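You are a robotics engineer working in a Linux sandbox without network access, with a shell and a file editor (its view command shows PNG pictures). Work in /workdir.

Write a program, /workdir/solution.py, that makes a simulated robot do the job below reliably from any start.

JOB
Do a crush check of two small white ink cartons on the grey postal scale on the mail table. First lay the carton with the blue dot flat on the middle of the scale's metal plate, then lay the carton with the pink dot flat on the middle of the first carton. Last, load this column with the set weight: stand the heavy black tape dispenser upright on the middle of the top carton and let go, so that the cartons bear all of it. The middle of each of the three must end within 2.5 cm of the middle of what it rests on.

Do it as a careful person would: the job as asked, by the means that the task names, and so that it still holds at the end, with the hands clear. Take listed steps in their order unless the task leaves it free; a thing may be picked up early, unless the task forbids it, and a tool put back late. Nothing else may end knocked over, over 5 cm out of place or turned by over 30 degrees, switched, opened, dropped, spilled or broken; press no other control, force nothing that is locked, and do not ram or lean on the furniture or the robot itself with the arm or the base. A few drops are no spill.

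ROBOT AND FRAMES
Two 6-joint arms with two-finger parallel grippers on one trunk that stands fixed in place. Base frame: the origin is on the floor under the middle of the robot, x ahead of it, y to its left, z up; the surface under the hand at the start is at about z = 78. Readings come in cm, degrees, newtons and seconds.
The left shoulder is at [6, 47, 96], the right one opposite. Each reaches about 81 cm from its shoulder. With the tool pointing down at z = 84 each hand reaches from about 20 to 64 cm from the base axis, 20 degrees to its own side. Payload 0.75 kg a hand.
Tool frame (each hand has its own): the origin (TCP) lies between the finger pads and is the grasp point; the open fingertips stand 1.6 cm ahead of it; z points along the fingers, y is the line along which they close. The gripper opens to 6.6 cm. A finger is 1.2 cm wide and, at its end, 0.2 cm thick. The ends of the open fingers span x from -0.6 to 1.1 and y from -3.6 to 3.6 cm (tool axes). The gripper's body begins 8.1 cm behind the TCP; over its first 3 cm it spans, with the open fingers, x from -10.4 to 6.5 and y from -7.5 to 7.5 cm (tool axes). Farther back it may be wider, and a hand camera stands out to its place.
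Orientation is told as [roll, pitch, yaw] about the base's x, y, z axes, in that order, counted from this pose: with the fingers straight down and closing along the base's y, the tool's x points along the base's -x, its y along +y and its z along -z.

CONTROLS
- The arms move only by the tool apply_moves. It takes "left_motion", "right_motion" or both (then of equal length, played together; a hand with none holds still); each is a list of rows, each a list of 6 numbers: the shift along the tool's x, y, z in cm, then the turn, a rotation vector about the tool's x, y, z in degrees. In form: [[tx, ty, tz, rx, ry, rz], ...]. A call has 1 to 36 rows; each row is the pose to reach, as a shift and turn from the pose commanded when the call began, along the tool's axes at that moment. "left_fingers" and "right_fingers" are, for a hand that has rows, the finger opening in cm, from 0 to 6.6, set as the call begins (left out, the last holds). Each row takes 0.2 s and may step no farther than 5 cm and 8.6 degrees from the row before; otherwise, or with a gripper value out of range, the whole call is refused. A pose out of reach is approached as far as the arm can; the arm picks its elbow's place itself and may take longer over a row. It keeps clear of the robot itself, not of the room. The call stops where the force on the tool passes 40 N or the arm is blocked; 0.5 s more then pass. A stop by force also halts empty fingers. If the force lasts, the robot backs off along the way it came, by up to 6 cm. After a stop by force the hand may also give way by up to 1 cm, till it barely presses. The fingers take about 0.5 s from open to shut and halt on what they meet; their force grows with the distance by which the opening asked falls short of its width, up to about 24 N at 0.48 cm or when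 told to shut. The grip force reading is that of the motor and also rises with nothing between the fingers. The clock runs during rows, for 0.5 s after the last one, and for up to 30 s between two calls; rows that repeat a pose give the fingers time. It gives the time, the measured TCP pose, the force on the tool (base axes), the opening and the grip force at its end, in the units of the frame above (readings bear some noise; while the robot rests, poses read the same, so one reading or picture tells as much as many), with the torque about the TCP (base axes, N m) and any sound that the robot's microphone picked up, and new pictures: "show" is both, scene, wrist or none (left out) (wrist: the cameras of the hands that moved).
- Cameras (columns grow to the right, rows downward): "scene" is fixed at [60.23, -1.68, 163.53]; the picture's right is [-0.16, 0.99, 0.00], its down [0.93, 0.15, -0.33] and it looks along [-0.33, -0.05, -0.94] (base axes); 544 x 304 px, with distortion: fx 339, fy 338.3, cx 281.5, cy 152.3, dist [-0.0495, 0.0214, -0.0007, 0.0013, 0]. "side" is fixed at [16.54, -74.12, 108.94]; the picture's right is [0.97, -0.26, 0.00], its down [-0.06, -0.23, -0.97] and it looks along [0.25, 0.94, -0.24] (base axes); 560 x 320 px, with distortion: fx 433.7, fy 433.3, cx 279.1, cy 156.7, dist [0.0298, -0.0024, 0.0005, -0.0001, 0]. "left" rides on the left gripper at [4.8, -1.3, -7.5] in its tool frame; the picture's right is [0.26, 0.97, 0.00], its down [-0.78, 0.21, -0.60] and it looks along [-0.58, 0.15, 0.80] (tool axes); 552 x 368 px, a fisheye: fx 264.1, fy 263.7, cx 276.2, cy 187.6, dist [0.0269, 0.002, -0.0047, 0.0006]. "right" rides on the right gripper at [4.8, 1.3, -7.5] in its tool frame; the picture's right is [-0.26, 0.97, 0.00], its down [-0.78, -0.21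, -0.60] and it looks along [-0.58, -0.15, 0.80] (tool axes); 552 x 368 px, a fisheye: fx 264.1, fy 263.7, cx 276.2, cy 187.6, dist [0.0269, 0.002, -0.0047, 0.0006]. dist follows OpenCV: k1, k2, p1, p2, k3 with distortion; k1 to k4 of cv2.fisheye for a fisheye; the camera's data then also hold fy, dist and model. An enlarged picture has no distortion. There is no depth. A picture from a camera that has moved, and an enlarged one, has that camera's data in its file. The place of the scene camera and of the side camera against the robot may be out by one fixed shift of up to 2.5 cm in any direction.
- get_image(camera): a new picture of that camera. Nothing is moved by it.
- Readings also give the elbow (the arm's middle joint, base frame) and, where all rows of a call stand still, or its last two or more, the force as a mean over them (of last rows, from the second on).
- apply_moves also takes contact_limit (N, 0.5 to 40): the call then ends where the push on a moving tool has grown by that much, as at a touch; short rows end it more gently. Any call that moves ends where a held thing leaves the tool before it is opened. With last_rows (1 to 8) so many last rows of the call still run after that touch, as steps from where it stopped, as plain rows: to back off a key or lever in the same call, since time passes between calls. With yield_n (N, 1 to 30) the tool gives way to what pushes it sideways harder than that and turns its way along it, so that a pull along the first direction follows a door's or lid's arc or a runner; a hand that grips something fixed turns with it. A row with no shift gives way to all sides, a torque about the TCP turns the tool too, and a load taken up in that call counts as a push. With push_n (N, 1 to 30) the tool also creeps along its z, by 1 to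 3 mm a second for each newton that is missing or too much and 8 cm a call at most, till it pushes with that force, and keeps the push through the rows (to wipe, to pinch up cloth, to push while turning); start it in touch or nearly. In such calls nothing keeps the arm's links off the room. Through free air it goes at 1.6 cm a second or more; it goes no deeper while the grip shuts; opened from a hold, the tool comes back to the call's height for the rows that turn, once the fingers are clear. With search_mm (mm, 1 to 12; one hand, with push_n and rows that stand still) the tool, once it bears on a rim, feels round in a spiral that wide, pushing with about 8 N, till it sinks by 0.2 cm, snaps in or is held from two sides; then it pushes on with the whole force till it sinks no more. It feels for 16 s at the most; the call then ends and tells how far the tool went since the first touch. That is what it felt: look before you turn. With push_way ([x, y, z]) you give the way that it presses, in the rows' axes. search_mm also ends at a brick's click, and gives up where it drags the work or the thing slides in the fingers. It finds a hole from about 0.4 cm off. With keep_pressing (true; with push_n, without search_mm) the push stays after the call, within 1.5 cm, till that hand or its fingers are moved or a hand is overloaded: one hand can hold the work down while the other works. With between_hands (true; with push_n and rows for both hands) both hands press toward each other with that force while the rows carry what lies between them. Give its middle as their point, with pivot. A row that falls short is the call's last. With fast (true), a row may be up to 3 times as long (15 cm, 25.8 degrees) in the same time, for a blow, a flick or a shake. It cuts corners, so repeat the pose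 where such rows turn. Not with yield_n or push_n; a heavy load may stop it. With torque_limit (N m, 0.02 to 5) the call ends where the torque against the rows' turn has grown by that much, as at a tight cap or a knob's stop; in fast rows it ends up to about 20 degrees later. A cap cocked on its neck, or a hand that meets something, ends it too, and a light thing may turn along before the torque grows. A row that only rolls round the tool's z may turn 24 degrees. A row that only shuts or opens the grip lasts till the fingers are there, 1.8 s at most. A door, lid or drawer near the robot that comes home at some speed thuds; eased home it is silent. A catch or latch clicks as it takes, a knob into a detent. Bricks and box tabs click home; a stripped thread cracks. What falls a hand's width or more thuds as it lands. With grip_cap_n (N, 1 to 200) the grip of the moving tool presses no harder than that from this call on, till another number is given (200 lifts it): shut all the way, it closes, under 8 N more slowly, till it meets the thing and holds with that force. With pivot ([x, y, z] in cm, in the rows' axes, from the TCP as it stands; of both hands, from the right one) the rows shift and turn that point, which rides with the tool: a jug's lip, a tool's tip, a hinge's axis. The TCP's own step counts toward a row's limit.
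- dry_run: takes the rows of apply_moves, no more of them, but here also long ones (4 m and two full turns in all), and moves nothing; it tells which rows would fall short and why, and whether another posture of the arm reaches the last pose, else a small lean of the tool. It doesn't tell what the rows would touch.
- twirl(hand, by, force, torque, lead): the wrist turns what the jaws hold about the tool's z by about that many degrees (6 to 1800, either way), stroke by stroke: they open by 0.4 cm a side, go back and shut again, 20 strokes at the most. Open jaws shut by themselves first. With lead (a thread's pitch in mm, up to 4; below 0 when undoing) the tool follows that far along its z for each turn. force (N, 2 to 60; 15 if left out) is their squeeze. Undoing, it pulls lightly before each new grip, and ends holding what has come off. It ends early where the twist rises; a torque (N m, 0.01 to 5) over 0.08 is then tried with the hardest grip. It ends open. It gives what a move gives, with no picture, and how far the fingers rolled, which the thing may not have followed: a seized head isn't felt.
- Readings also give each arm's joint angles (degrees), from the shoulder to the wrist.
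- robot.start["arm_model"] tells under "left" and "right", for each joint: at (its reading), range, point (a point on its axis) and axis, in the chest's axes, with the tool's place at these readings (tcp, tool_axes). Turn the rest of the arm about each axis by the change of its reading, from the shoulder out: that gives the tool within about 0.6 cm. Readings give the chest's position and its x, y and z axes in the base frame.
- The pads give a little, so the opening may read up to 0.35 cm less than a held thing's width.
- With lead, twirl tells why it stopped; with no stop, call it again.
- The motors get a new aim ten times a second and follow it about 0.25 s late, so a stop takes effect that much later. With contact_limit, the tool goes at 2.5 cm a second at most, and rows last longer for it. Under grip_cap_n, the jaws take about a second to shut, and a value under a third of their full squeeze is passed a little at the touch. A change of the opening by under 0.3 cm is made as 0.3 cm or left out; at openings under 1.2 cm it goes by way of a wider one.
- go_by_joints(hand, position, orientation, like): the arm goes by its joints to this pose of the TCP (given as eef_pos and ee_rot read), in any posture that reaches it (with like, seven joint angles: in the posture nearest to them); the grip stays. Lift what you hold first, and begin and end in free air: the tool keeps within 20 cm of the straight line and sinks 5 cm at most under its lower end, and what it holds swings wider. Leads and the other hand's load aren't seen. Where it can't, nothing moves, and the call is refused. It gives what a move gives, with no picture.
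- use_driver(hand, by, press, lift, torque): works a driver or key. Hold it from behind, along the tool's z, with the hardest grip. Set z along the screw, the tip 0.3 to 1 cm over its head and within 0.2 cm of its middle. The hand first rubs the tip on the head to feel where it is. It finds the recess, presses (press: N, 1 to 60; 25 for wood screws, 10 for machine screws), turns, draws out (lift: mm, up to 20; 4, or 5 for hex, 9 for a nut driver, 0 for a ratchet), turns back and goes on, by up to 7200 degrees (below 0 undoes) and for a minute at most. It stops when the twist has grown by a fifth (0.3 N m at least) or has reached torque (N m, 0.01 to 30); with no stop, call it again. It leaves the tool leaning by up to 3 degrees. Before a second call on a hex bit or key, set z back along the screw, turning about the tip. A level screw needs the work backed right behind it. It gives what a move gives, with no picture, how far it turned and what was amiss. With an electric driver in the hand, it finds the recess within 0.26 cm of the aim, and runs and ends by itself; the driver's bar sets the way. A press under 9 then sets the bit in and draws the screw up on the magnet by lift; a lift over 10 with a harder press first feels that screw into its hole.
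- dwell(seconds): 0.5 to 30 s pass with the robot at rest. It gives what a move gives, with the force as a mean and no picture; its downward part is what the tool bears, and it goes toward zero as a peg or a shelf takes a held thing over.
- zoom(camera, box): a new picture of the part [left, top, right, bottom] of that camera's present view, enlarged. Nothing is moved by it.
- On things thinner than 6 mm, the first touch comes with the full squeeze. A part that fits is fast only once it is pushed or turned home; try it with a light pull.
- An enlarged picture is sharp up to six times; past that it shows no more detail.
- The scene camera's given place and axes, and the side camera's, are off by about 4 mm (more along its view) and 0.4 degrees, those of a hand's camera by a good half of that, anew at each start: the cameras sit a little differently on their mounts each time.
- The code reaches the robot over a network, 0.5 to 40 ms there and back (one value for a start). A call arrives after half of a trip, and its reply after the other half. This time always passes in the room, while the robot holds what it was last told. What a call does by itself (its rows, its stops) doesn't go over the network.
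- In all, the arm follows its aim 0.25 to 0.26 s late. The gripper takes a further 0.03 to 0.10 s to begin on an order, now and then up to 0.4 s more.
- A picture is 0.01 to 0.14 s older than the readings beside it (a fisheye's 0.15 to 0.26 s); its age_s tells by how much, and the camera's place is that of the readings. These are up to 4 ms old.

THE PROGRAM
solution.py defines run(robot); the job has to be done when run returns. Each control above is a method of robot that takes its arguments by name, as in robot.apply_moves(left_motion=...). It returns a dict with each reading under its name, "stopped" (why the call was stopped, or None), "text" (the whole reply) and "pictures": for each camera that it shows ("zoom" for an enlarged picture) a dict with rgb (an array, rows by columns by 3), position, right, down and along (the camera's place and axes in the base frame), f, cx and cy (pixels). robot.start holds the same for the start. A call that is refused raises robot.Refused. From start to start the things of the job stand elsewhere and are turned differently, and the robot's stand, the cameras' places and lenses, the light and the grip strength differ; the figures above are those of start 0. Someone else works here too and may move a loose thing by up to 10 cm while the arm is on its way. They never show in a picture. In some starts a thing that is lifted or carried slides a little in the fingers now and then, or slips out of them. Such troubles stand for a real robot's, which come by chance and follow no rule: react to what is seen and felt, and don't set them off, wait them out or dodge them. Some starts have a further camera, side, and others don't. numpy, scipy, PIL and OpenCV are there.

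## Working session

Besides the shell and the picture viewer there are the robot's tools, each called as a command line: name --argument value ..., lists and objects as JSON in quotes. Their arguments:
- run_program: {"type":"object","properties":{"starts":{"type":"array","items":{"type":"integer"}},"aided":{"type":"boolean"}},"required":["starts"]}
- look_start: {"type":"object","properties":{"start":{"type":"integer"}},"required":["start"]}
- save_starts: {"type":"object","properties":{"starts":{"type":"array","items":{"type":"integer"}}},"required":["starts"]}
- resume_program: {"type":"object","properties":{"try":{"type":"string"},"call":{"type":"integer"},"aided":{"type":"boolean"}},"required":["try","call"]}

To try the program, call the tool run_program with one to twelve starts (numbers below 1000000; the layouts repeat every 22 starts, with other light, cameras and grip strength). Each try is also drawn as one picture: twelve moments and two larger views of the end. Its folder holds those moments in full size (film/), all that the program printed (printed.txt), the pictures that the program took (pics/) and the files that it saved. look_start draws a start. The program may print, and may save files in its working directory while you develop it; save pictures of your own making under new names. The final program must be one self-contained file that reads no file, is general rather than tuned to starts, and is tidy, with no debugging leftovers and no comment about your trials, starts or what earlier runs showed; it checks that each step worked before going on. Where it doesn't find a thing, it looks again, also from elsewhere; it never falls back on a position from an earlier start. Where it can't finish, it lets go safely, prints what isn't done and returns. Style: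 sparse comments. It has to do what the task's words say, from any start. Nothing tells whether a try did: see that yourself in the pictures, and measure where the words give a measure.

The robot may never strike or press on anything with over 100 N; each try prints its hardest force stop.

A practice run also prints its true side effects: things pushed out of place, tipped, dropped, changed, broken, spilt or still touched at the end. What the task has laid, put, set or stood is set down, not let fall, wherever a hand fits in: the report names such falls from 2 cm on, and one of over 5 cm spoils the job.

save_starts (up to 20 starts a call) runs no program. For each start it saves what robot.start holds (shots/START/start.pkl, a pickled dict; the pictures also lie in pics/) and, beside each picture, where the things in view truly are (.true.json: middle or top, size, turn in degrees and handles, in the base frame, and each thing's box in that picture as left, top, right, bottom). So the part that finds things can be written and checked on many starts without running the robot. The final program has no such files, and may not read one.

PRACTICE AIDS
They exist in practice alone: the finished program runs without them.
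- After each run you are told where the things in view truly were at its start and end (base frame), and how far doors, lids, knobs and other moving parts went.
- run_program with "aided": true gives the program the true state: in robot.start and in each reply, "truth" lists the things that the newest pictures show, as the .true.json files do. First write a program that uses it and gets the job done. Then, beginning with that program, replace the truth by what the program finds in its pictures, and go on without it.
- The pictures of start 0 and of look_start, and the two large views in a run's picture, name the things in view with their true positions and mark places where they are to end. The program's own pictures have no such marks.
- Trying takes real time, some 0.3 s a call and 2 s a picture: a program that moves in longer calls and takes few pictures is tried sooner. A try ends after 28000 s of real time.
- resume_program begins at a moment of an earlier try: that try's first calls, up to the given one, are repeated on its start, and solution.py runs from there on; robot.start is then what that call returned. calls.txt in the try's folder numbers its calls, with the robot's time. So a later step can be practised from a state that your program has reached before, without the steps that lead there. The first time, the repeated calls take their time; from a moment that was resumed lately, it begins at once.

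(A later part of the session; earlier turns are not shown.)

```bash
cd /workdir/src; cat d_find.py e_arm.py
```

```text
# ---------------------------------------------------------------- finding things

class Plan:
    """A view resampled on a level plane, as seen from straight above."""
    cell = 0.25

    def __init__(self, view, z, area):
        self.xs, self.ys = np.arange(area[0], area[1], self.cell), np.arange(area[2], area[3], self.cell)
        x, y = np.meshgrid(self.xs, self.ys, indexing="ij")
        pixels = view.project(np.stack([x, y, np.full_like(x, z)], -1))
        self.rgb, self.seen = view.colours(pixels), view.shows(pixels)

    def mean(self, image, inside, yaw=0.0):
        x, y = np.mgrid[-24:25, -24:25] * self.cell
        c, s = np.cos(np.radians(yaw)), np.sin(np.radians(yaw))
        kernel = inside(c * x + s * y, c * y - s * x).astype(np.float32)
        return cv2.filter2D(image, -1, kernel / kernel.sum())

    @staticmethod
    def best_turn(score, yaws):
        scores = np.array([score(yaw) for yaw in yaws])
        return scores.max(0), yaws[scores.argmax(0)]

    def peaks(self, score, count):
        score = np.where(self.seen, score, -1).astype(np.float32)
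        least = max(0.012, 0.3 * score.max())
        for _ in range(count):
            i, j = np.unravel_index(score.argmax(), score.shape)
            if score[i, j] < least:
                return
            yield i, j
            cv2.circle(score, (int(j), int(i)), int(4 / self.cell), -1, -1)


class Trace:
    """The edges of a thing at a pose, with the picture's contrast across them."""

    def __init__(self, view, thing, T, reach):
        groups = thing.edges(apply(inv(T), view.position))

        def joined(value):
            return np.concatenate([value(g) for g in groups])

        points = joined(lambda g: g.points)
        pixels = view.project(apply(T, points))
        ahead = view.project(apply(T, points + 0.05 * joined(lambda g: g.tangents))) - pixels
        out = view.project(apply(T, points + 0.05 * joined(lambda g: g.outward))) - pixels
        ahead = unit(ahead)
        normals = ahead[:, ::-1] * (1, -1)
        normals *= np.sign((normals * out).sum(1))[:, None]
        # Edges that are nearer than the thing's origin are searched in wider steps.
        nearness = np.linalg.norm(T[:3, 3] - view.position) / np.linalg.norm(apply(T, points) - view.position, axis=1)
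        normals *= np.maximum(1, nearness / 1.2)[:, None] ** 1.5
        keep = view.shows(pixels, apply(T, points))
        self.all_names = joined(lambda g: np.full(len(g.points), g.name))
        self.names, self.points, self.pixels, self.normals = (a[keep] for a in (self.all_names, points, pixels, normals))
        self.weights = joined(lambda g: np.full(len(g.points), g.weight))[keep]
        if not keep.any():
            return
        inner = joined(lambda g: np.tile(g.inner, (len(g.points), 1)))[keep]
        self.offsets = np.arange(-np.ceil(reach) - 1, np.ceil(reach) + 1.1, 0.5)
        across = self.pixels[:, None] + self.normals[:, None] * self.offsets[:, None]
        colours = np.mean([view.colours(across + k * ahead[keep][:, None]) for k in (-2, -1, 0, 1, 2)], 0)
        step = colours[:, :-4] - colours[:, 4:]
        self.offsets = self.offsets[2:-2]
        signed = (step * inner[:, None]).sum(-1)
        contrast = np.where(inner.any(1)[:, None], signed, np.linalg.norm(step, axis=-1) / 1.7)
        self.contrast = contrast / (colours.mean((1, 2))[:, None] + 60) * view.shows(across[:, 2:-2], apply(T, self.points)[:, None])

    def nearest(self, reach):
        """Offset and contrast of the most likely edge across each point."""
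        c = self.contrast
        peak = (c[:, 1:-1] >= c[:, :-2]) & (c[:, 1:-1] >= c[:, 2:])
        merit = np.sqrt(np.maximum(c[:, 1:-1], 0)) * peak * np.exp(-0.7 * (self.offsets[1:-1] / reach) ** 2)
        rows, k = np.arange(len(c)), merit.argmax(1) + 1
        a, b, d = c[rows, k - 1], c[rows, k], c[rows, k + 1]
        fine = np.clip(0.25 * (d - a) / (2 * b - a - d + 1e-9), -0.5, 0.5)
        return self.offsets[k] + fine, b * (merit.max(1) > 0)


class Sighting:
    """A fitted pose, with the share of the thing's edges that the picture bears out."""

    def __init__(self, view, thing, T):
        self.pose = T
        close = max(thing.blur, 0.07 * view.pixels_per_cm(T[:3, 3]))
        trace = Trace(view, thing, T, 3 * close)
        self.quality = self.mark = self.rim = self.tint = self.shown = 0.0
        if len(trace.points) < 20:
            return
        offsets, contrast = trace.nearest(3 * close)
        good = (abs(offsets) < close) * np.clip(contrast / 0.02, 0, 1)
        self.mark, self.rim = (good[trace.names == n].sum() / max(12, (trace.names == n).sum()) for n in ("mark", "rim"))
        self.shown = len(trace.points) / len(trace.all_names)
        self.tint = thing.tint(view, T)
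        ends = ((abs(offsets) < 2.5 * close) * np.clip(contrast / 0.02, 0, 1))[trace.names == "end"]
        self.quality = self.mark * self.rim * self.tint * (min(1.0, 0.4 + 0.75 * ends.mean()) if len(ends) else 1.0)


def fit(view, thing, start, prior, slack):
    """Pull the pose onto the picture's edges. `slack` is how far each of its six values may leave the prior."""
    T = start
    for reach in thing.reaches:
        reach = max(2.0, reach * view.pixels_per_cm(T[:3, 3]))
        trace = Trace(view, thing, T, reach)
        if len(trace.points) < 20:
            break
        offsets, contrast = trace.nearest(reach)
        trust = trace.weights * np.clip(contrast / 0.05, 0, 1)
        moved = [view.project(apply(nudged(T, 0.01 * e), trace.points)) - trace.pixels for e in np.eye(6)]
        J = np.stack([(m * trace.normals).sum(1) / 0.01 for m in moved], 1) / np.square(trace.normals).sum(1)[:, None]
        hold = 1 / np.square(slack)
        step = np.zeros(6)
        for width in (0.6, 0.4, 0.3, 0.25):
            w = trust / (1 + ((offsets - J @ step) / (width * reach)) ** 2) ** 2 / max(1.0, reach / 3) ** 2
            step = np.linalg.solve((J.T * w) @ J + np.diag(hold), (J.T * w) @ offsets + hold * difference(prior, T))
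        T = nudged(T, step)
    return Sighting(view, thing, T)


def best_fit(view, thing, guesses, slack, least_shown=0.0, z=None):
    """The best of the fits from several guesses, or None. With z, the thing is expected level at that height."""
    best = None
    for guess in guesses:
        seen = fit(view, thing, guess, guess if z is None else levelled(guess, z), slack)
        if seen.shown > least_shown and (best is None or seen.quality > best.quality + 0.03):
            best = seen
            if best.quality > thing.certain:
                break
    return best


def near(T):
    return [pose(shift) @ T for shift in np.vstack([np.zeros(3), 0.5 * np.eye(3), -0.5 * np.eye(3)])]


def search(view, thing, area, z, slack):
    """The best sighting of a thing that stands at height z within area (x0, x1, y0, y1), or None."""
    plan = Plan(view, z + thing.mark_height, area)
    score, yaws = thing.likeness(plan)
    guesses = (guess for i, j in plan.peaks(score, 3)
               for guess in thing.guesses(view, flat(plan.xs[i], plan.ys[j], z, yaws[i, j]), slack))
    seen = best_fit(view, thing, guesses, slack, 0.45, z)
    if seen and 0.3 < seen.quality < thing.certain:
        return best_fit(view, thing, near(seen.pose), slack, 0.45, z)
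    return seen


def search_aslant(view, carton, area, z):
    """The same for a carton that leans on something."""
    plan = Plan(view, z + carton.mark_height, area)
    starts = (pose((plan.xs[i], plan.ys[j], z + carton.mark_height), (25 * np.cos(a), 25 * np.sin(a), 0)) @ pose(-carton.mark_height * UP)
              for i, j in plan.peaks(carton.likeness(plan)[0], 2) for a in np.arange(6) * np.pi / 3)
    dots = (fit(view, carton.dot, T, T, (3, 3, 3, 8, 8, 0.1)) for T in starts)
    guesses = (dot.pose @ flat(0, 0, 0, turn) for dot in dots if dot.mark * dot.tint > 0.5 for turn in range(0, 180, 20))
    return best_fit(view, carton, guesses, (5, 5, 3, 12, 12, 20), 0.45)


# ---------------------------------------------------------------- arms

FULL_OPEN = 6.6
WRIST = 20.0
REACH = 58.5
MOST_LAG = 4.8


class Setback(Exception):
    """A step did not work out. The job goes on from what is seen next."""


def tool_pose(position, orientation):
    return pose(position, Rotation.from_euler("xyz", orientation, degrees=True).as_rotvec(degrees=True)) @ TOOL_DOWN


def pinched(T):
    """A thing's pose in the tool's frame, made square and central between the shut fingers."""
    x, y = unit(T[:3, 0] * (1, 0, 1)), unit(T[:3, 1] * (0, 1, 0))
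    return np.vstack([np.c_[x, y, np.cross(x, y), T[:3, 3] * (1, 0, 1)], (0, 0, 0, 1)])


def finger_points(side, opening, levels, across=2):
    """Points round one finger, at levels measured up from its tip."""
    return [(x, side * (opening / 2 + y), TIP[2] - u) for u in levels
            for x in np.linspace(-0.15 - 0.33 * u, 0.85 + 0.33 * u, across)
            for y in (0.085 * u, min(0.22 + 0.43 * u, 2.7))]


class Fingertips(Thing):
    """The outline of the open fingertips in the hand's own camera."""
    reaches = (0.5, 0.4, 0.3, 0.2, 0.1, 0.05)

    def edges(self, eye):
        lines = [("rim", (-1.12, 3.555, -1.445), (-0.13, 3.3, 1.555), (-1, -1, 0), 0.2),
                 ("mark", (-0.13, 3.3, 1.555), (0.82, 3.3, 1.555), (0, 0, 1), 0.12),
                 ("rim", (0.85, 3.5, 1.555), (1.45, 4.79, -1.445), (1, 1, 0), 0.2)]
        edges = []
        for mirror in np.array([(1, 1, 1), (1, -1, 1)], float):
            for name, a, b, outward, spacing in lines:
                points, tangents = along([a * mirror, b * mirror], spacing)
                edges.append(Edges(name, points, tangents, np.tile(outward * mirror, (len(points), 1)), DARKER))
        return edges


class Link:
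    """The robot, with its newest readings."""

    def __init__(self, robot):
        self.robot, self.now = robot, dict(robot.start)

    def call(self, name, **arguments):
        try:
            reply = getattr(self.robot, name)(**arguments)
        except self.robot.Refused as refusal:
            raise Setback(f"{name} was refused: {refusal}") from None
        self.now.update(reply)
        return reply

    def picture(self, camera, box=None):
        if box:
            return self.call("zoom", camera=camera, box=box)["pictures"]["zoom"]
        return self.call("get_image", camera=camera)["pictures"][camera]


class Arm:
    """One arm.

    Its joints stick, so every command leads each joint by the lag last seen on it.
    The hand is turned from its reading by `error`, which the pictures tell.
    The shoulder can raise a heavy load up to a lever of `strength`, and lower it from farther out.
    """
    joints = [0, 1, 3, 4, 5, 6]
    heavy_lag = np.array([[0, -1.4, -0.5, 0, -0.1, 0], [0, -0.5, -0.1, 0, 0, 0]])

    def __init__(self, link, side):
        self.link, self.side = link, side
        model = link.now["arm_model"][side]
        chest = np.array(link.now["chest position"])
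        self.zero = np.array(model["at"])[self.joints]
        self.pivots = np.array(model["point"])[self.joints] + chest
        self.axes = unit(np.array(model["axis"])[self.joints])
        self.tcp = np.array(model["tcp"]) + chest
        self.shoulder = self.pivots[1]
        self.error, self.strength = np.zeros(6), 53.0
        self.aim, self.aim_known = self.reading, False
        self.lag = np.array([[-0.2, -1.6, -0.5, -0.2, -0.4, -0.3], [0.2, 0.6, 0.6, 0.2, 0.3, 0.2]])
        self.mount, self.mount_quality = np.eye(4), 0.0
        self.lens = View(link.now["pictures"][side])
        self.lens.move(inv(self.reading))
        self.white = self.lens.white
        lens_y = self.lens.position[1]
        self.body = np.vstack([box_points((-2, -7.5, -10), (2, 7.5, -7.1)),
                               box_points((3.9, lens_y - 1.4, -9.6), (6.5, lens_y + 1.4, -7.3)),
                               box_points((-11.3, -2.5, -13.4), (-4, 2.5, -9.2), 2),
                               box_points((-3.5, -3.5, -22), (3.5, 3.5, -10), 4)])
        self.open_hand, self.shut_hand = (
            np.vstack([self.body] + [finger_points(s, opening, np.arange(0, 7.1, 0.5), 4) for s in (-1, 1)])
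            for opening in (FULL_OPEN, 0))
        self.load, self.held, self.unloaded_lag = None, None, self.lag

    def read(self, name):
        return self.link.now[f"{self.side}_{name}"]

    @property
    def reading(self):
        return tool_pose(self.read("eef_pos"), self.read("ee_rot"))

    @property
    def tool(self):
        return nudged(self.reading, self.error)

    @property
    def angles(self):
        return np.array(self.read("joint angles"))[self.joints]

    def bearing(self, point):
        return np.degrees(np.arctan2(point[1] - self.shoulder[1], point[0] - self.shoulder[0]))

    def stretch(self, T):
        """From the shoulder to the wrist, with the tool at T."""
        return T[..., :3, 3] - WRIST * T[..., :3, 2] @ pose(turn=self.error[3:])[:3, :3] - self.shoulder

    def lever(self, T):
        """How far out from the shoulder the weight of hand and load acts, with the tool at T."""
        return sum(np.linalg.norm(way[..., :2], axis=-1) for way in (self.stretch(T), T[..., :3, 3] - self.shoulder)) / 2

    def spare(self, T):
        """Reach left over with the tool at T; negative also where the wrist would be wound too far."""
        stretch = self.stretch(T)
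        wound = (unit(stretch[..., :2]) * unit(-T[..., :2, 0])).sum(-1) < -0.15
        return np.where(wound, -99, REACH - np.linalg.norm(stretch, axis=-1))

    def holding(self, T):
        """The tool's pose that has the load at T, as nearly as the hand may lean."""
        tool = T @ inv(self.held)
        return leaning(tool, np.clip(pitch_of(tool), 0, 40))

    @property
    def upright(self):
        """The tool's pose here, with any load level."""
        return self.holding(levelled(self.tool @ self.held)) if self.load else self.tool

    @property
    def swing(self):
        """How far an end of a light load sinks if it swings round a hold off its middle."""
        return 0 if self.load.heavy else np.clip(4 * abs(apply(inv(self.held), PADS)[0]) - 3, 0, 5)

    def jacobian(self, angles):
        T, pivots, axes = np.eye(4), [], []
        for pivot, axis, angle in zip(self.pivots, self.axes, angles - self.zero):
            pivots.append(apply(T, pivot))
            axes.append(T[:3, :3] @ axis)
            T = T @ pose(pivot, axis * angle) @ pose(-pivot)
        return np.vstack([np.radians(np.cross(axes, apply(T, self.tcp) - pivots)).T, np.transpose(axes)])

    @staticmethod
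    def in_joints(J, step):
        return np.linalg.solve(J.T @ J + 1e-5 * np.eye(6), J.T @ step)

    def anchor(self):
        """Make the commanded pose known exactly. Only in free air."""
        if self.aim_known:
            return
        position = np.add(self.read("eef_pos"), UP).round(2).tolist()
        orientation = list(self.read("ee_rot"))
        try:
            reply = self.link.call("go_by_joints", hand=self.side, position=position, orientation=orientation,
                                   like=list(self.read("joint angles")))
        except Setback:
            return
        self.aim, self.aim_known = tool_pose(position, orientation), not reply["stopped"]

    def slack(self):
        return self.in_joints(self.jacobian(self.angles), difference(self.aim, self.reading))

    def send(self, poses, **options):
        for k in range(0, len(poses), 36):
            part = poses[k:k + 36]
            rows = [np.r_[D[:3, 3], turn_of(D)].tolist() for D in inv(self.aim) @ np.array(part)]
            reply = self.link.call("apply_moves", **{f"{self.side}_motion": rows}, **options)
            self.aim = part[-1]
            if reply["stopped"] or "as far as the arm can" in reply["text"]:
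                self.aim, self.aim_known = self.reading, False
                raise Setback(f"the {self.side} arm " + ("was stopped" if reply["stopped"] else "fell short"))

    def follow(self, path, learn=True):
        """Take the tool through the path's poses, one a row."""
        angles, here, slack = self.angles, self.reading, self.slack().clip(-MOST_LAG, MOST_LAG)
        J, poses, run = self.jacobian(angles), [], np.zeros(6)
        for T in (nudged(T, -self.error) for T in path):
            step = self.in_joints(J, difference(T, here))
            rising, moving = step > 0, abs(step) > 0.04
            lead = np.where(rising, np.maximum(self.lag[1], slack), np.minimum(self.lag[0], slack))
            slack = np.where(moving, lead, slack)
            if not poses:
                poses.append(nudged(here, J @ slack))
            run = np.where(moving, np.where(run * step > 0, run, 0) + step, run)
            angles, here = angles + step, T
            J = self.jacobian(angles)
            poses.append(nudged(T, J @ slack))
        before = self.angles
        self.send(self.in_short_rows(poses + poses[-1:]))
        if learn:
            if self.tool[2, 3] > path[-1][2, 3] + 0.9 and self.read("ft_force")[2] > 10:
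                raise Setback(f"the {self.side} hand has met something")
            slack = self.slack()
            for j in np.flatnonzero((abs(run) > 0.15) & (abs(self.angles - before) > 0.15)):
                way = int(run[j] > 0)
                change = 0.7 * (slack[j] - self.lag[way, j])
                self.lag[way, j] += change
                self.lag[1 - way, j] += 0.4 * change
            self.lag = np.sort(self.lag.clip(-MOST_LAG, MOST_LAG), 0)

    def in_short_rows(self, poses):
        rows, last = [], self.aim
        for T in poses:
            step = difference(T, last)
            n = int(max(np.linalg.norm(step[:3]) / 4.5, np.linalg.norm(step[3:]) / 8)) + 1
            rows += between(last, T, np.arange(1, n + 1) / n)
            last = T
        return rows

    def move(self, targets, pace, learn=True):
        """Straight moves at about `pace` cm a row, each eased at both ends."""
        path = [self.tool]
        for target in targets:
            step = difference(target, path[-1])
            n = int(max(np.linalg.norm(step[:3]) / pace, np.linalg.norm(step[3:]) / (2 * pace))) + 1
            t = np.arange(1, n + 1) / n
            if n > 3:
                t = np.arange(1, n + 3) / (n + 2)
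                t = 0.5 * t + 0.25 * (1 - np.cos(np.pi * t))
            path += between(path[-1], target, t)
        self.follow(path[1:], learn)

    def miss(self, target):
        """How far the fingertips are from where the target has them, in the target's axes."""
        return apply(inv(target) @ self.tool, TIP) - TIP

    def settle(self, target, within, tries=4):
        for _ in range(tries):
            if (abs(self.miss(target)) < within).all() and np.linalg.norm(difference(target, self.tool)[3:]) < 1.5:
                return
            self.move([target], 0.7)

    def rise(self, target):
        """Go up to a pose. False if the arm stays well below it."""
        for _ in range(2):
            self.move([target], 0.7 if target[2, 3] < self.tool[2, 3] + 3 else 1.5)
            if self.tool[2, 3] > target[2, 3] - 0.6:
                return True
        return self.tool[2, 3] > target[2, 3] - 1.0

    def touch_down(self, target, deepest):
        """Lower the tool in small steps to the target and beyond, till it is held up. False if it never is."""
        height, free = self.tool[2, 3] - target[2, 3], []
        while height > -deepest:
            height -= 0.4
            self.follow([raised(target, height)], learn=False)
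            behind, force = self.tool[2, 3] - target[2, 3] - height, self.read("ft_force")[2]
            if behind > 0.75 or (behind > 0.3 and free and force > max(free) + 2.5):
                return True
            if behind < 0.2:
                free.append(force)
        return False

    def ease(self):
        """Take the strain off the joints where they stand."""
        self.send(self.in_short_rows([nudged(self.reading, self.jacobian(self.angles) @ self.lag.mean(0))]))

    def fingers(self, opening):
        self.send([self.aim] * 5, **{f"{self.side}_fingers": opening})

    def grips(self):
        return 5.2 < self.read("opening") < 6.3 and self.read("grip_force") > 8

    def check_grip(self):
        if not self.grips():
            raise Setback(f"the {self.load.name} has slipped")

    def holds_barely(self):
        """Whether the load has slid far out of the fingers, or has turned too far to be set down level."""
        return (apply(inv(self.held), TIP)[2] > self.load.lip - (2.1 if self.load.heavy else 0.9)
                or tilt_of(self.upright @ self.held) > 8)

    def pinches(self):
        return self.read("opening") > 0.8 and self.read("grip_force") > 8

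    def look(self, points=None):
        """A view from the hand, enlarged round the points if any are given."""
        box = None
        if points is not None:
            tips = [(0, -4.5, 0), (0, 4.5, 0), (-1, 0, 0)]
            box = self.lens.box_round(np.vstack([apply(inv(self.tool), points), tips]))
        view = View(self.link.picture(self.side, box), True, self.white if box or self.load else None)
        self.white = view.white
        reading, opening = self.reading, self.read("opening")
        if opening > FULL_OPEN - 0.1 and self.mount_quality < 0.95:
            tips = fit(view, Fingertips("fingertips"), reading @ self.mount, reading, (0.3, 0.3, 0.3, 0.02, 0.02, 0.02))
            if tips.quality > max(0.7, self.mount_quality):
                self.mount, self.mount_quality = inv(reading) @ tips.pose, tips.quality
        view.move(self.tool @ inv(reading @ self.mount))
        view.hide_fingers(self.tool, opening)
        return view

    def straighten(self, view, seen, yaw=None):
        """Learn the hand's error from a thing seen that stands level, at a known yaw if one is given."""
        level = flat(*seen[:3, 3], yaw_of(seen) if yaw is None else yaw)
        before = self.tool
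        error = np.r_[0, 0, 0, turn_of(level @ inv(seen) @ pose(turn=self.error[3:]))]
        if np.linalg.norm(error[3:5]) < 11:
            self.error = np.r_[error[:5], error[5].clip(-8, 8)]
        change = self.tool @ inv(before)
        view.move(change)
        return change @ seen
```

```bash
cd /workdir/src; cat f_plan.py
```

```text
# ---------------------------------------------------------------- planning

class Room:
    """What is known of the table. The machines behind the scale count as one wall."""

    def __init__(self):
        self.scale = Scale("scale")
        self.layers = [Carton("blue carton", (-1.0, 0.0, 1.0)), Carton("pink carton", (1.0, -1.0, 0.0)),
                       Dispenser("tape dispenser")]
        self.things = [self.scale] + self.layers
        self.front, self.back = 29.0, 62.0

    def bound(self):
        x = self.scale.pose[0, 3]
        self.front, self.back = x - 22, x + 12

    def others(self, thing=None):
        return [other for other in self.things if other is not thing and other.pose is not None]

    def distance(self, points, skip=None):
        """From each point to the nearest thing, or to the robot's own platform."""
        platform = box_distance(points, (-50, -70, 0), (18, 70, 84))
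        return np.min([platform] + [other.distance(apply(inv(other.pose), points)) for other in self.others(skip)], 0)

    def clearance(self, points, skip=None):
        return min(self.distance(points, skip).min(), self.back - points[:, 0].max())

    def margin(self, points):
        """How far the points stay within the free strip of table beside the scale."""
        return np.minimum(self.back - points[..., 0], points[..., 1] - self.scale.pose[1, 3] + 38).min(-1)

    def way_out(self, thing, at):
        """The shift that draws a thing out from under the machines' handles."""
        return pose((min(0, self.back - 2 - apply(at, thing.hull())[:, 0].max()), 0, 0))

    def support(self, thing):
        return self.things[self.things.index(thing) - 1]

    def bearers(self, thing):
        """The things on which this one may have come to rest."""
        return [other for other in self.others(thing) if not (other.lost or isinstance(other, Dispenser))]

    def floor(self, thing, point):
        return max([TABLE] + [other.top()[2, 3] for other in self.bearers(thing) if other.under(point)])

    def above(self, thing):
        """What lies on a thing, topmost first."""
        def covers(other):
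            points = apply(inv(thing.pose) @ other.pose, other.hull(1.5))
            return points[:, 2].mean() > thing.size[2] and (abs(points[:, :2]) < np.divide(thing.size[:2], 2)).all(1).any()

        return sorted(filter(covers, self.others(thing)), key=lambda other: -other.pose[2, 3])

    def correct(self, thing, T, but=None):
        """Give a thing a better pose; what lies on it goes along."""
        for other in self.above(thing):
            if other is not but:
                other.pose = T @ inv(thing.pose) @ other.pose
        thing.pose = T

    def found(self, thing, T):
        if thing is self.scale and thing.pose is not None:
            self.correct(thing, T)
        thing.pose, thing.lost = T, False

    def seated(self, thing):
        """Whether a thing stands as it should, and all under it too."""
        if thing is self.scale:
            return not thing.lost
        support = self.support(thing)
        return (not (thing.lost or thing.fell) and self.seated(support) and tilt_of(thing.pose) < 7
                and apart(thing.pose, support.pose) < (2.3 if thing.heavy or self.above(thing) else 1.7)
                and abs(thing.pose[2, 3] - support.top()[2, 3]) < 1.2)

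    def loose(self):
        return [thing for thing in self.layers if not self.seated(thing)]


class Move:
    """A thing taken with `grip`, the tool's pose on it, and carried or pulled to `goal`."""

    def __init__(self, kind, arm, thing, grip, goal, cost):
        self.kind, self.arm, self.thing, self.grip, self.goal, self.cost = kind, arm, thing, grip, goal, cost
        self.tries = 0


def cheapest(moves):
    return min((move for move in moves if move and move.cost < np.inf), key=lambda move: move.cost, default=None)


def one_per_lean(holds):
    """The cheapest hold for each direction of the tool, cheapest first."""
    best = {}
    for grip, cost in sorted(holds, key=lambda hold: hold[1]):
        best.setdefault(tuple(grip[:3, 2].round(2)), (grip, cost))
    return list(best.values())


class Planner:
    """Chooses the next move: onto the column, or first to a place from which that can be done."""

    def __init__(self, room, arms, stacker, failed):
        self.room, self.arms, self.stacker, self.failed = room, arms, stacker, failed

    def next_move(self):
        room = self.room
        thing, *rest = room.loose()
        middle = room.support(thing).top()[:3, 3]
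        for other in sorted(rest, key=lambda other: -other.pose[2, 3]):
            if other in room.above(thing) or other.distance(apply(inv(other.pose), [middle]))[0] < thing.size[0] / 2 + 3:
                return self.relay(other, away_from=thing)
        move = self.stack(thing, thing.pose) if self.stacker in self.arms else None
        if move is None or move.cost > 2.5:
            move = cheapest([move, self.relay(thing)])
        if move is None or move.cost > 4:
            move = cheapest([move, self.pull(thing)])
        for other in sorted(rest, key=lambda other: apart(other.pose, thing.pose)):
            if move is None and apart(other.pose, thing.pose) < 20:
                move = self.relay(other, away_from=thing)
        return move

    def cost(self, arm, thing, T, hand, margin=0.6):
        gap = self.room.clearance(apply(T, hand), thing) - margin if arm.spare(T) > 0 else 0
        if gap <= 0:
            return np.inf
        failures = sum(apart(T, F) < 1 and np.linalg.norm(difference(T, F)[3:]) < 6 for F in self.failed)
        return self.strain(arm, thing, T) + 1.5 * max(0, 0.8 - gap) + failures

    @staticmethod
    def strain(arm, thing, T):
        short = np.maximum(0, thing.spare - arm.spare(T))
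        return 0.3 * short + 2.5 * np.maximum(0, short - 0.55 * thing.spare) + 0.3 * Planner.overload(arm, thing, T)

    @staticmethod
    def overload(arm, thing, T):
        return 0.3 * thing.heavy * np.maximum(0, arm.lever(T) - arm.strength + 2.5)

    def slides(self, arm, thing, at, grip):
        """Shifts along the table that bring a heavy thing to where the arm can lift it, each with its clearance."""
        room, T = self.room, at @ grip
        hull = apply(at, thing.hull(2.5))
        least = min(1.5, room.distance(hull, thing).min() - 0.1)
        for turn in (0, -15, 15, -30, 30, -45, 45) if at[2, 3] < TABLE + 1.5 else ():
            length = (arm.lever(T) - arm.strength + 1) / np.cos(np.radians(turn))
            way = flat(0, 0, 0, arm.bearing(T[:3, 3]) + turn)[:3, 0]
            shifts = [pose(-s * way) for s in np.linspace(0, length, 5)[1:]]
            end = apply(shifts[-1], hull)
            if end[:, 0].mean() < room.front + 3 or room.margin(end) < min(1.5, room.margin(hull)):
                continue
            gap = min(room.distance(apply(shift, hull), thing).min() for shift in shifts)
            if gap > least and all(self.cost(arm, thing, shift @ T, arm.open_hand, 0.3) < np.inf for shift in shifts):
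                yield min(gap, 3.5), shifts[-1]

    def grips(self, arm, thing, at):
        """The ways in which an arm can take the thing at a pose, with their costs."""
        out = self.room.way_out(thing, at)
        for grip, cost in thing.holds:
            if (arm.spare(at @ grip) > 0 and thing.distance(apply(grip, arm.body)).min() > 0.6
                    and apply(at @ grip, arm.open_hand)[:, 2].min() > apply(at, thing.hull())[:, 2].min()):
                total = cost + self.cost(arm, thing, at @ grip, arm.open_hand) + self.overload(arm, thing, at @ grip)
                if out[0, 3] < 0 and self.room.distance(apply(out @ at @ grip, arm.open_hand), thing).min() < 0.3:
                    total += 2
                excess = thing.heavy * (arm.lever(at @ grip) - arm.strength)
                if total < np.inf and excess > 0 and not any(self.slides(arm, thing, at, grip)):
                    total += 1 + excess if excess < 3 else np.inf
                if total < np.inf:
                    yield grip, total

    def stack(self, thing, at):
        arm, support = self.stacker, self.room.support(thing)
        top = support.top()[:3, 3]
        yaw = arm.bearing(top) if support is self.room.scale else yaw_of(support.pose)
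        return cheapest(Move("stack", arm, thing, grip, goal, cost + self.cost(arm, thing, goal @ grip, arm.body))
                        for grip, cost in self.grips(arm, thing, at) for goal in (flat(*top, yaw), flat(*top, yaw + 180)))

    def spots(self, thing, away_from):
        """Free places on the table beside the scale, with a cost for crowding."""
        room, middle = self.room, self.room.scale.pose[1, 3]
        spots = np.array([flat(x, y, TABLE, yaw) for x in np.arange(room.front + 4.5, room.back - 6, 2)
                          for y in np.arange(middle - 33, middle - 11, 1.5) for yaw in range(-180, 180, 15)])
        points = np.einsum("sij,pj->spi", spots[:, :3, :3], thing.hull(2.5)) + spots[:, None, :3, 3]
        gap = np.minimum(room.distance(points, thing).min(1), room.margin(points))
        if away_from:
            gap = np.minimum(gap, away_from.distance(apply(inv(away_from.pose), points)).min(1) - 5)
        free = gap > 2.2
        overhang = room.front - points[free, :, 0].min(1)
        return spots[free], 0.5 * np.maximum(0, 4 - gap[free]) + 0.1 * np.maximum(0, overhang + 1)

    def relay(self, thing, away_from=None, takes=None):
        """Put a thing on a free place: one from which it can be stacked, or at need any away from another thing."""
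        takes = takes or {arm: list(self.grips(arm, thing, thing.pose)) for arm in self.arms}
        if not any(takes.values()):
            return None
        spots, crowding = self.spots(thing, away_from)
        later = np.min([cost + self.strain(self.stacker, thing, spots @ grip) + self.overload(self.stacker, thing, spots @ grip)
                        for grip, cost in one_per_lean(thing.holds)], 0)
        turn = abs(wrapped(np.degrees(np.arctan2(spots[:, 1, 0], spots[:, 0, 0])) - yaw_of(thing.pose)))
        way = np.linalg.norm(spots[:, :2, 3] - thing.pose[:2, 3], axis=1)
        effort = 1.2 + crowding + 0.005 * turn + 0.02 * way
        moves = []
        for arm, holds in takes.items():
            for grip, cost in one_per_lean(holds)[:4]:
                for k in np.argsort(effort + later + self.strain(arm, thing, spots @ grip))[:4]:
                    then = self.stack(thing, spots[k])
                    total = cost + effort[k] + self.cost(arm, thing, spots[k] @ grip, arm.open_hand)
                    total += then.cost if then else 5 if away_from else np.inf
                    moves.append(Move("relay", arm, thing, grip, spots[k], total))
        return cheapest(moves)

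    def hooks(self, thing, side):
        """Ways to set the shut fingertips just over the top edge on one side of a carton, cheapest first."""
        at = levelled(thing.pose) @ flat(0, 0, thing.size[2], side)
        depth, width = thing.size[:2] if side % 180 == 0 else thing.size[1::-1]
        hooks = []
        for arm, share, turn, pitch in product(self.arms, (0, -0.3, 0.3), (0, -22, 22, -42, 42), (20, 33, 45)):
            T = at @ fingers_at(depth / 2 + 1, share * width, 0, turn, pitch)
            cost = self.cost(arm, thing, raised(T, -0.4), arm.shut_hand, 0.1) + 0.012 * (pitch + abs(turn)) + abs(share)
            if cost < np.inf and self.cost(arm, thing, raised(T, thing.look_height), arm.open_hand, 0.1) < np.inf:
                hooks.append((cost, T, arm))
        return sorted(hooks, key=lambda hook: hook[0])

    def pull(self, thing):
        """Draw a carton by its top edge to where it can be taken, or toward the open table."""
        if not isinstance(thing, Carton):
            return None
        room, start = self.room, thing.pose
        hull = apply(start, thing.hull(1.5))
        least = min(2.5, room.distance(hull, thing).min() - 0.1)
        open_table = flat(room.front + 9, room.scale.pose[1, 3] - 22, TABLE, 0)
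        moves = []
        for side, longest in ((0, 6.5), (90, 4), (180, 6.5), (270, 4)):
            hooks = self.hooks(thing, side)[:4]
            for turn, length in product((0, -30, 30), (longest / 2, longest)) if hooks else ():
                way = flat(0, 0, 0, yaw_of(start) + side + turn)[:3, 0]
                shifts = [pose(-s * way) for s in np.linspace(0, length, 5)[1:]]
                if apply(shifts[-1], hull)[:, 0].min() < room.front or any(
                        room.distance(apply(shift, hull), thing).min() < least for shift in shifts):
                    continue
                goal = shifts[-1] @ start
                then = self.stack(thing, goal)
                later = min([6 + 0.2 * apart(goal, open_table), then.cost if then else np.inf]
                            + [3 + cost for arm in self.arms for _, cost in self.grips(arm, thing, goal)])
                for cost, T, arm in hooks:
                    if all(self.cost(arm, thing, shift @ T, arm.shut_hand, 0.1) < np.inf for shift in shifts):
                        moves.append(Move("pull", arm, thing, inv(start) @ T, goal, 1.2 + cost + later + 0.01 * abs(turn)))
                        break
        return cheapest(moves)
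```

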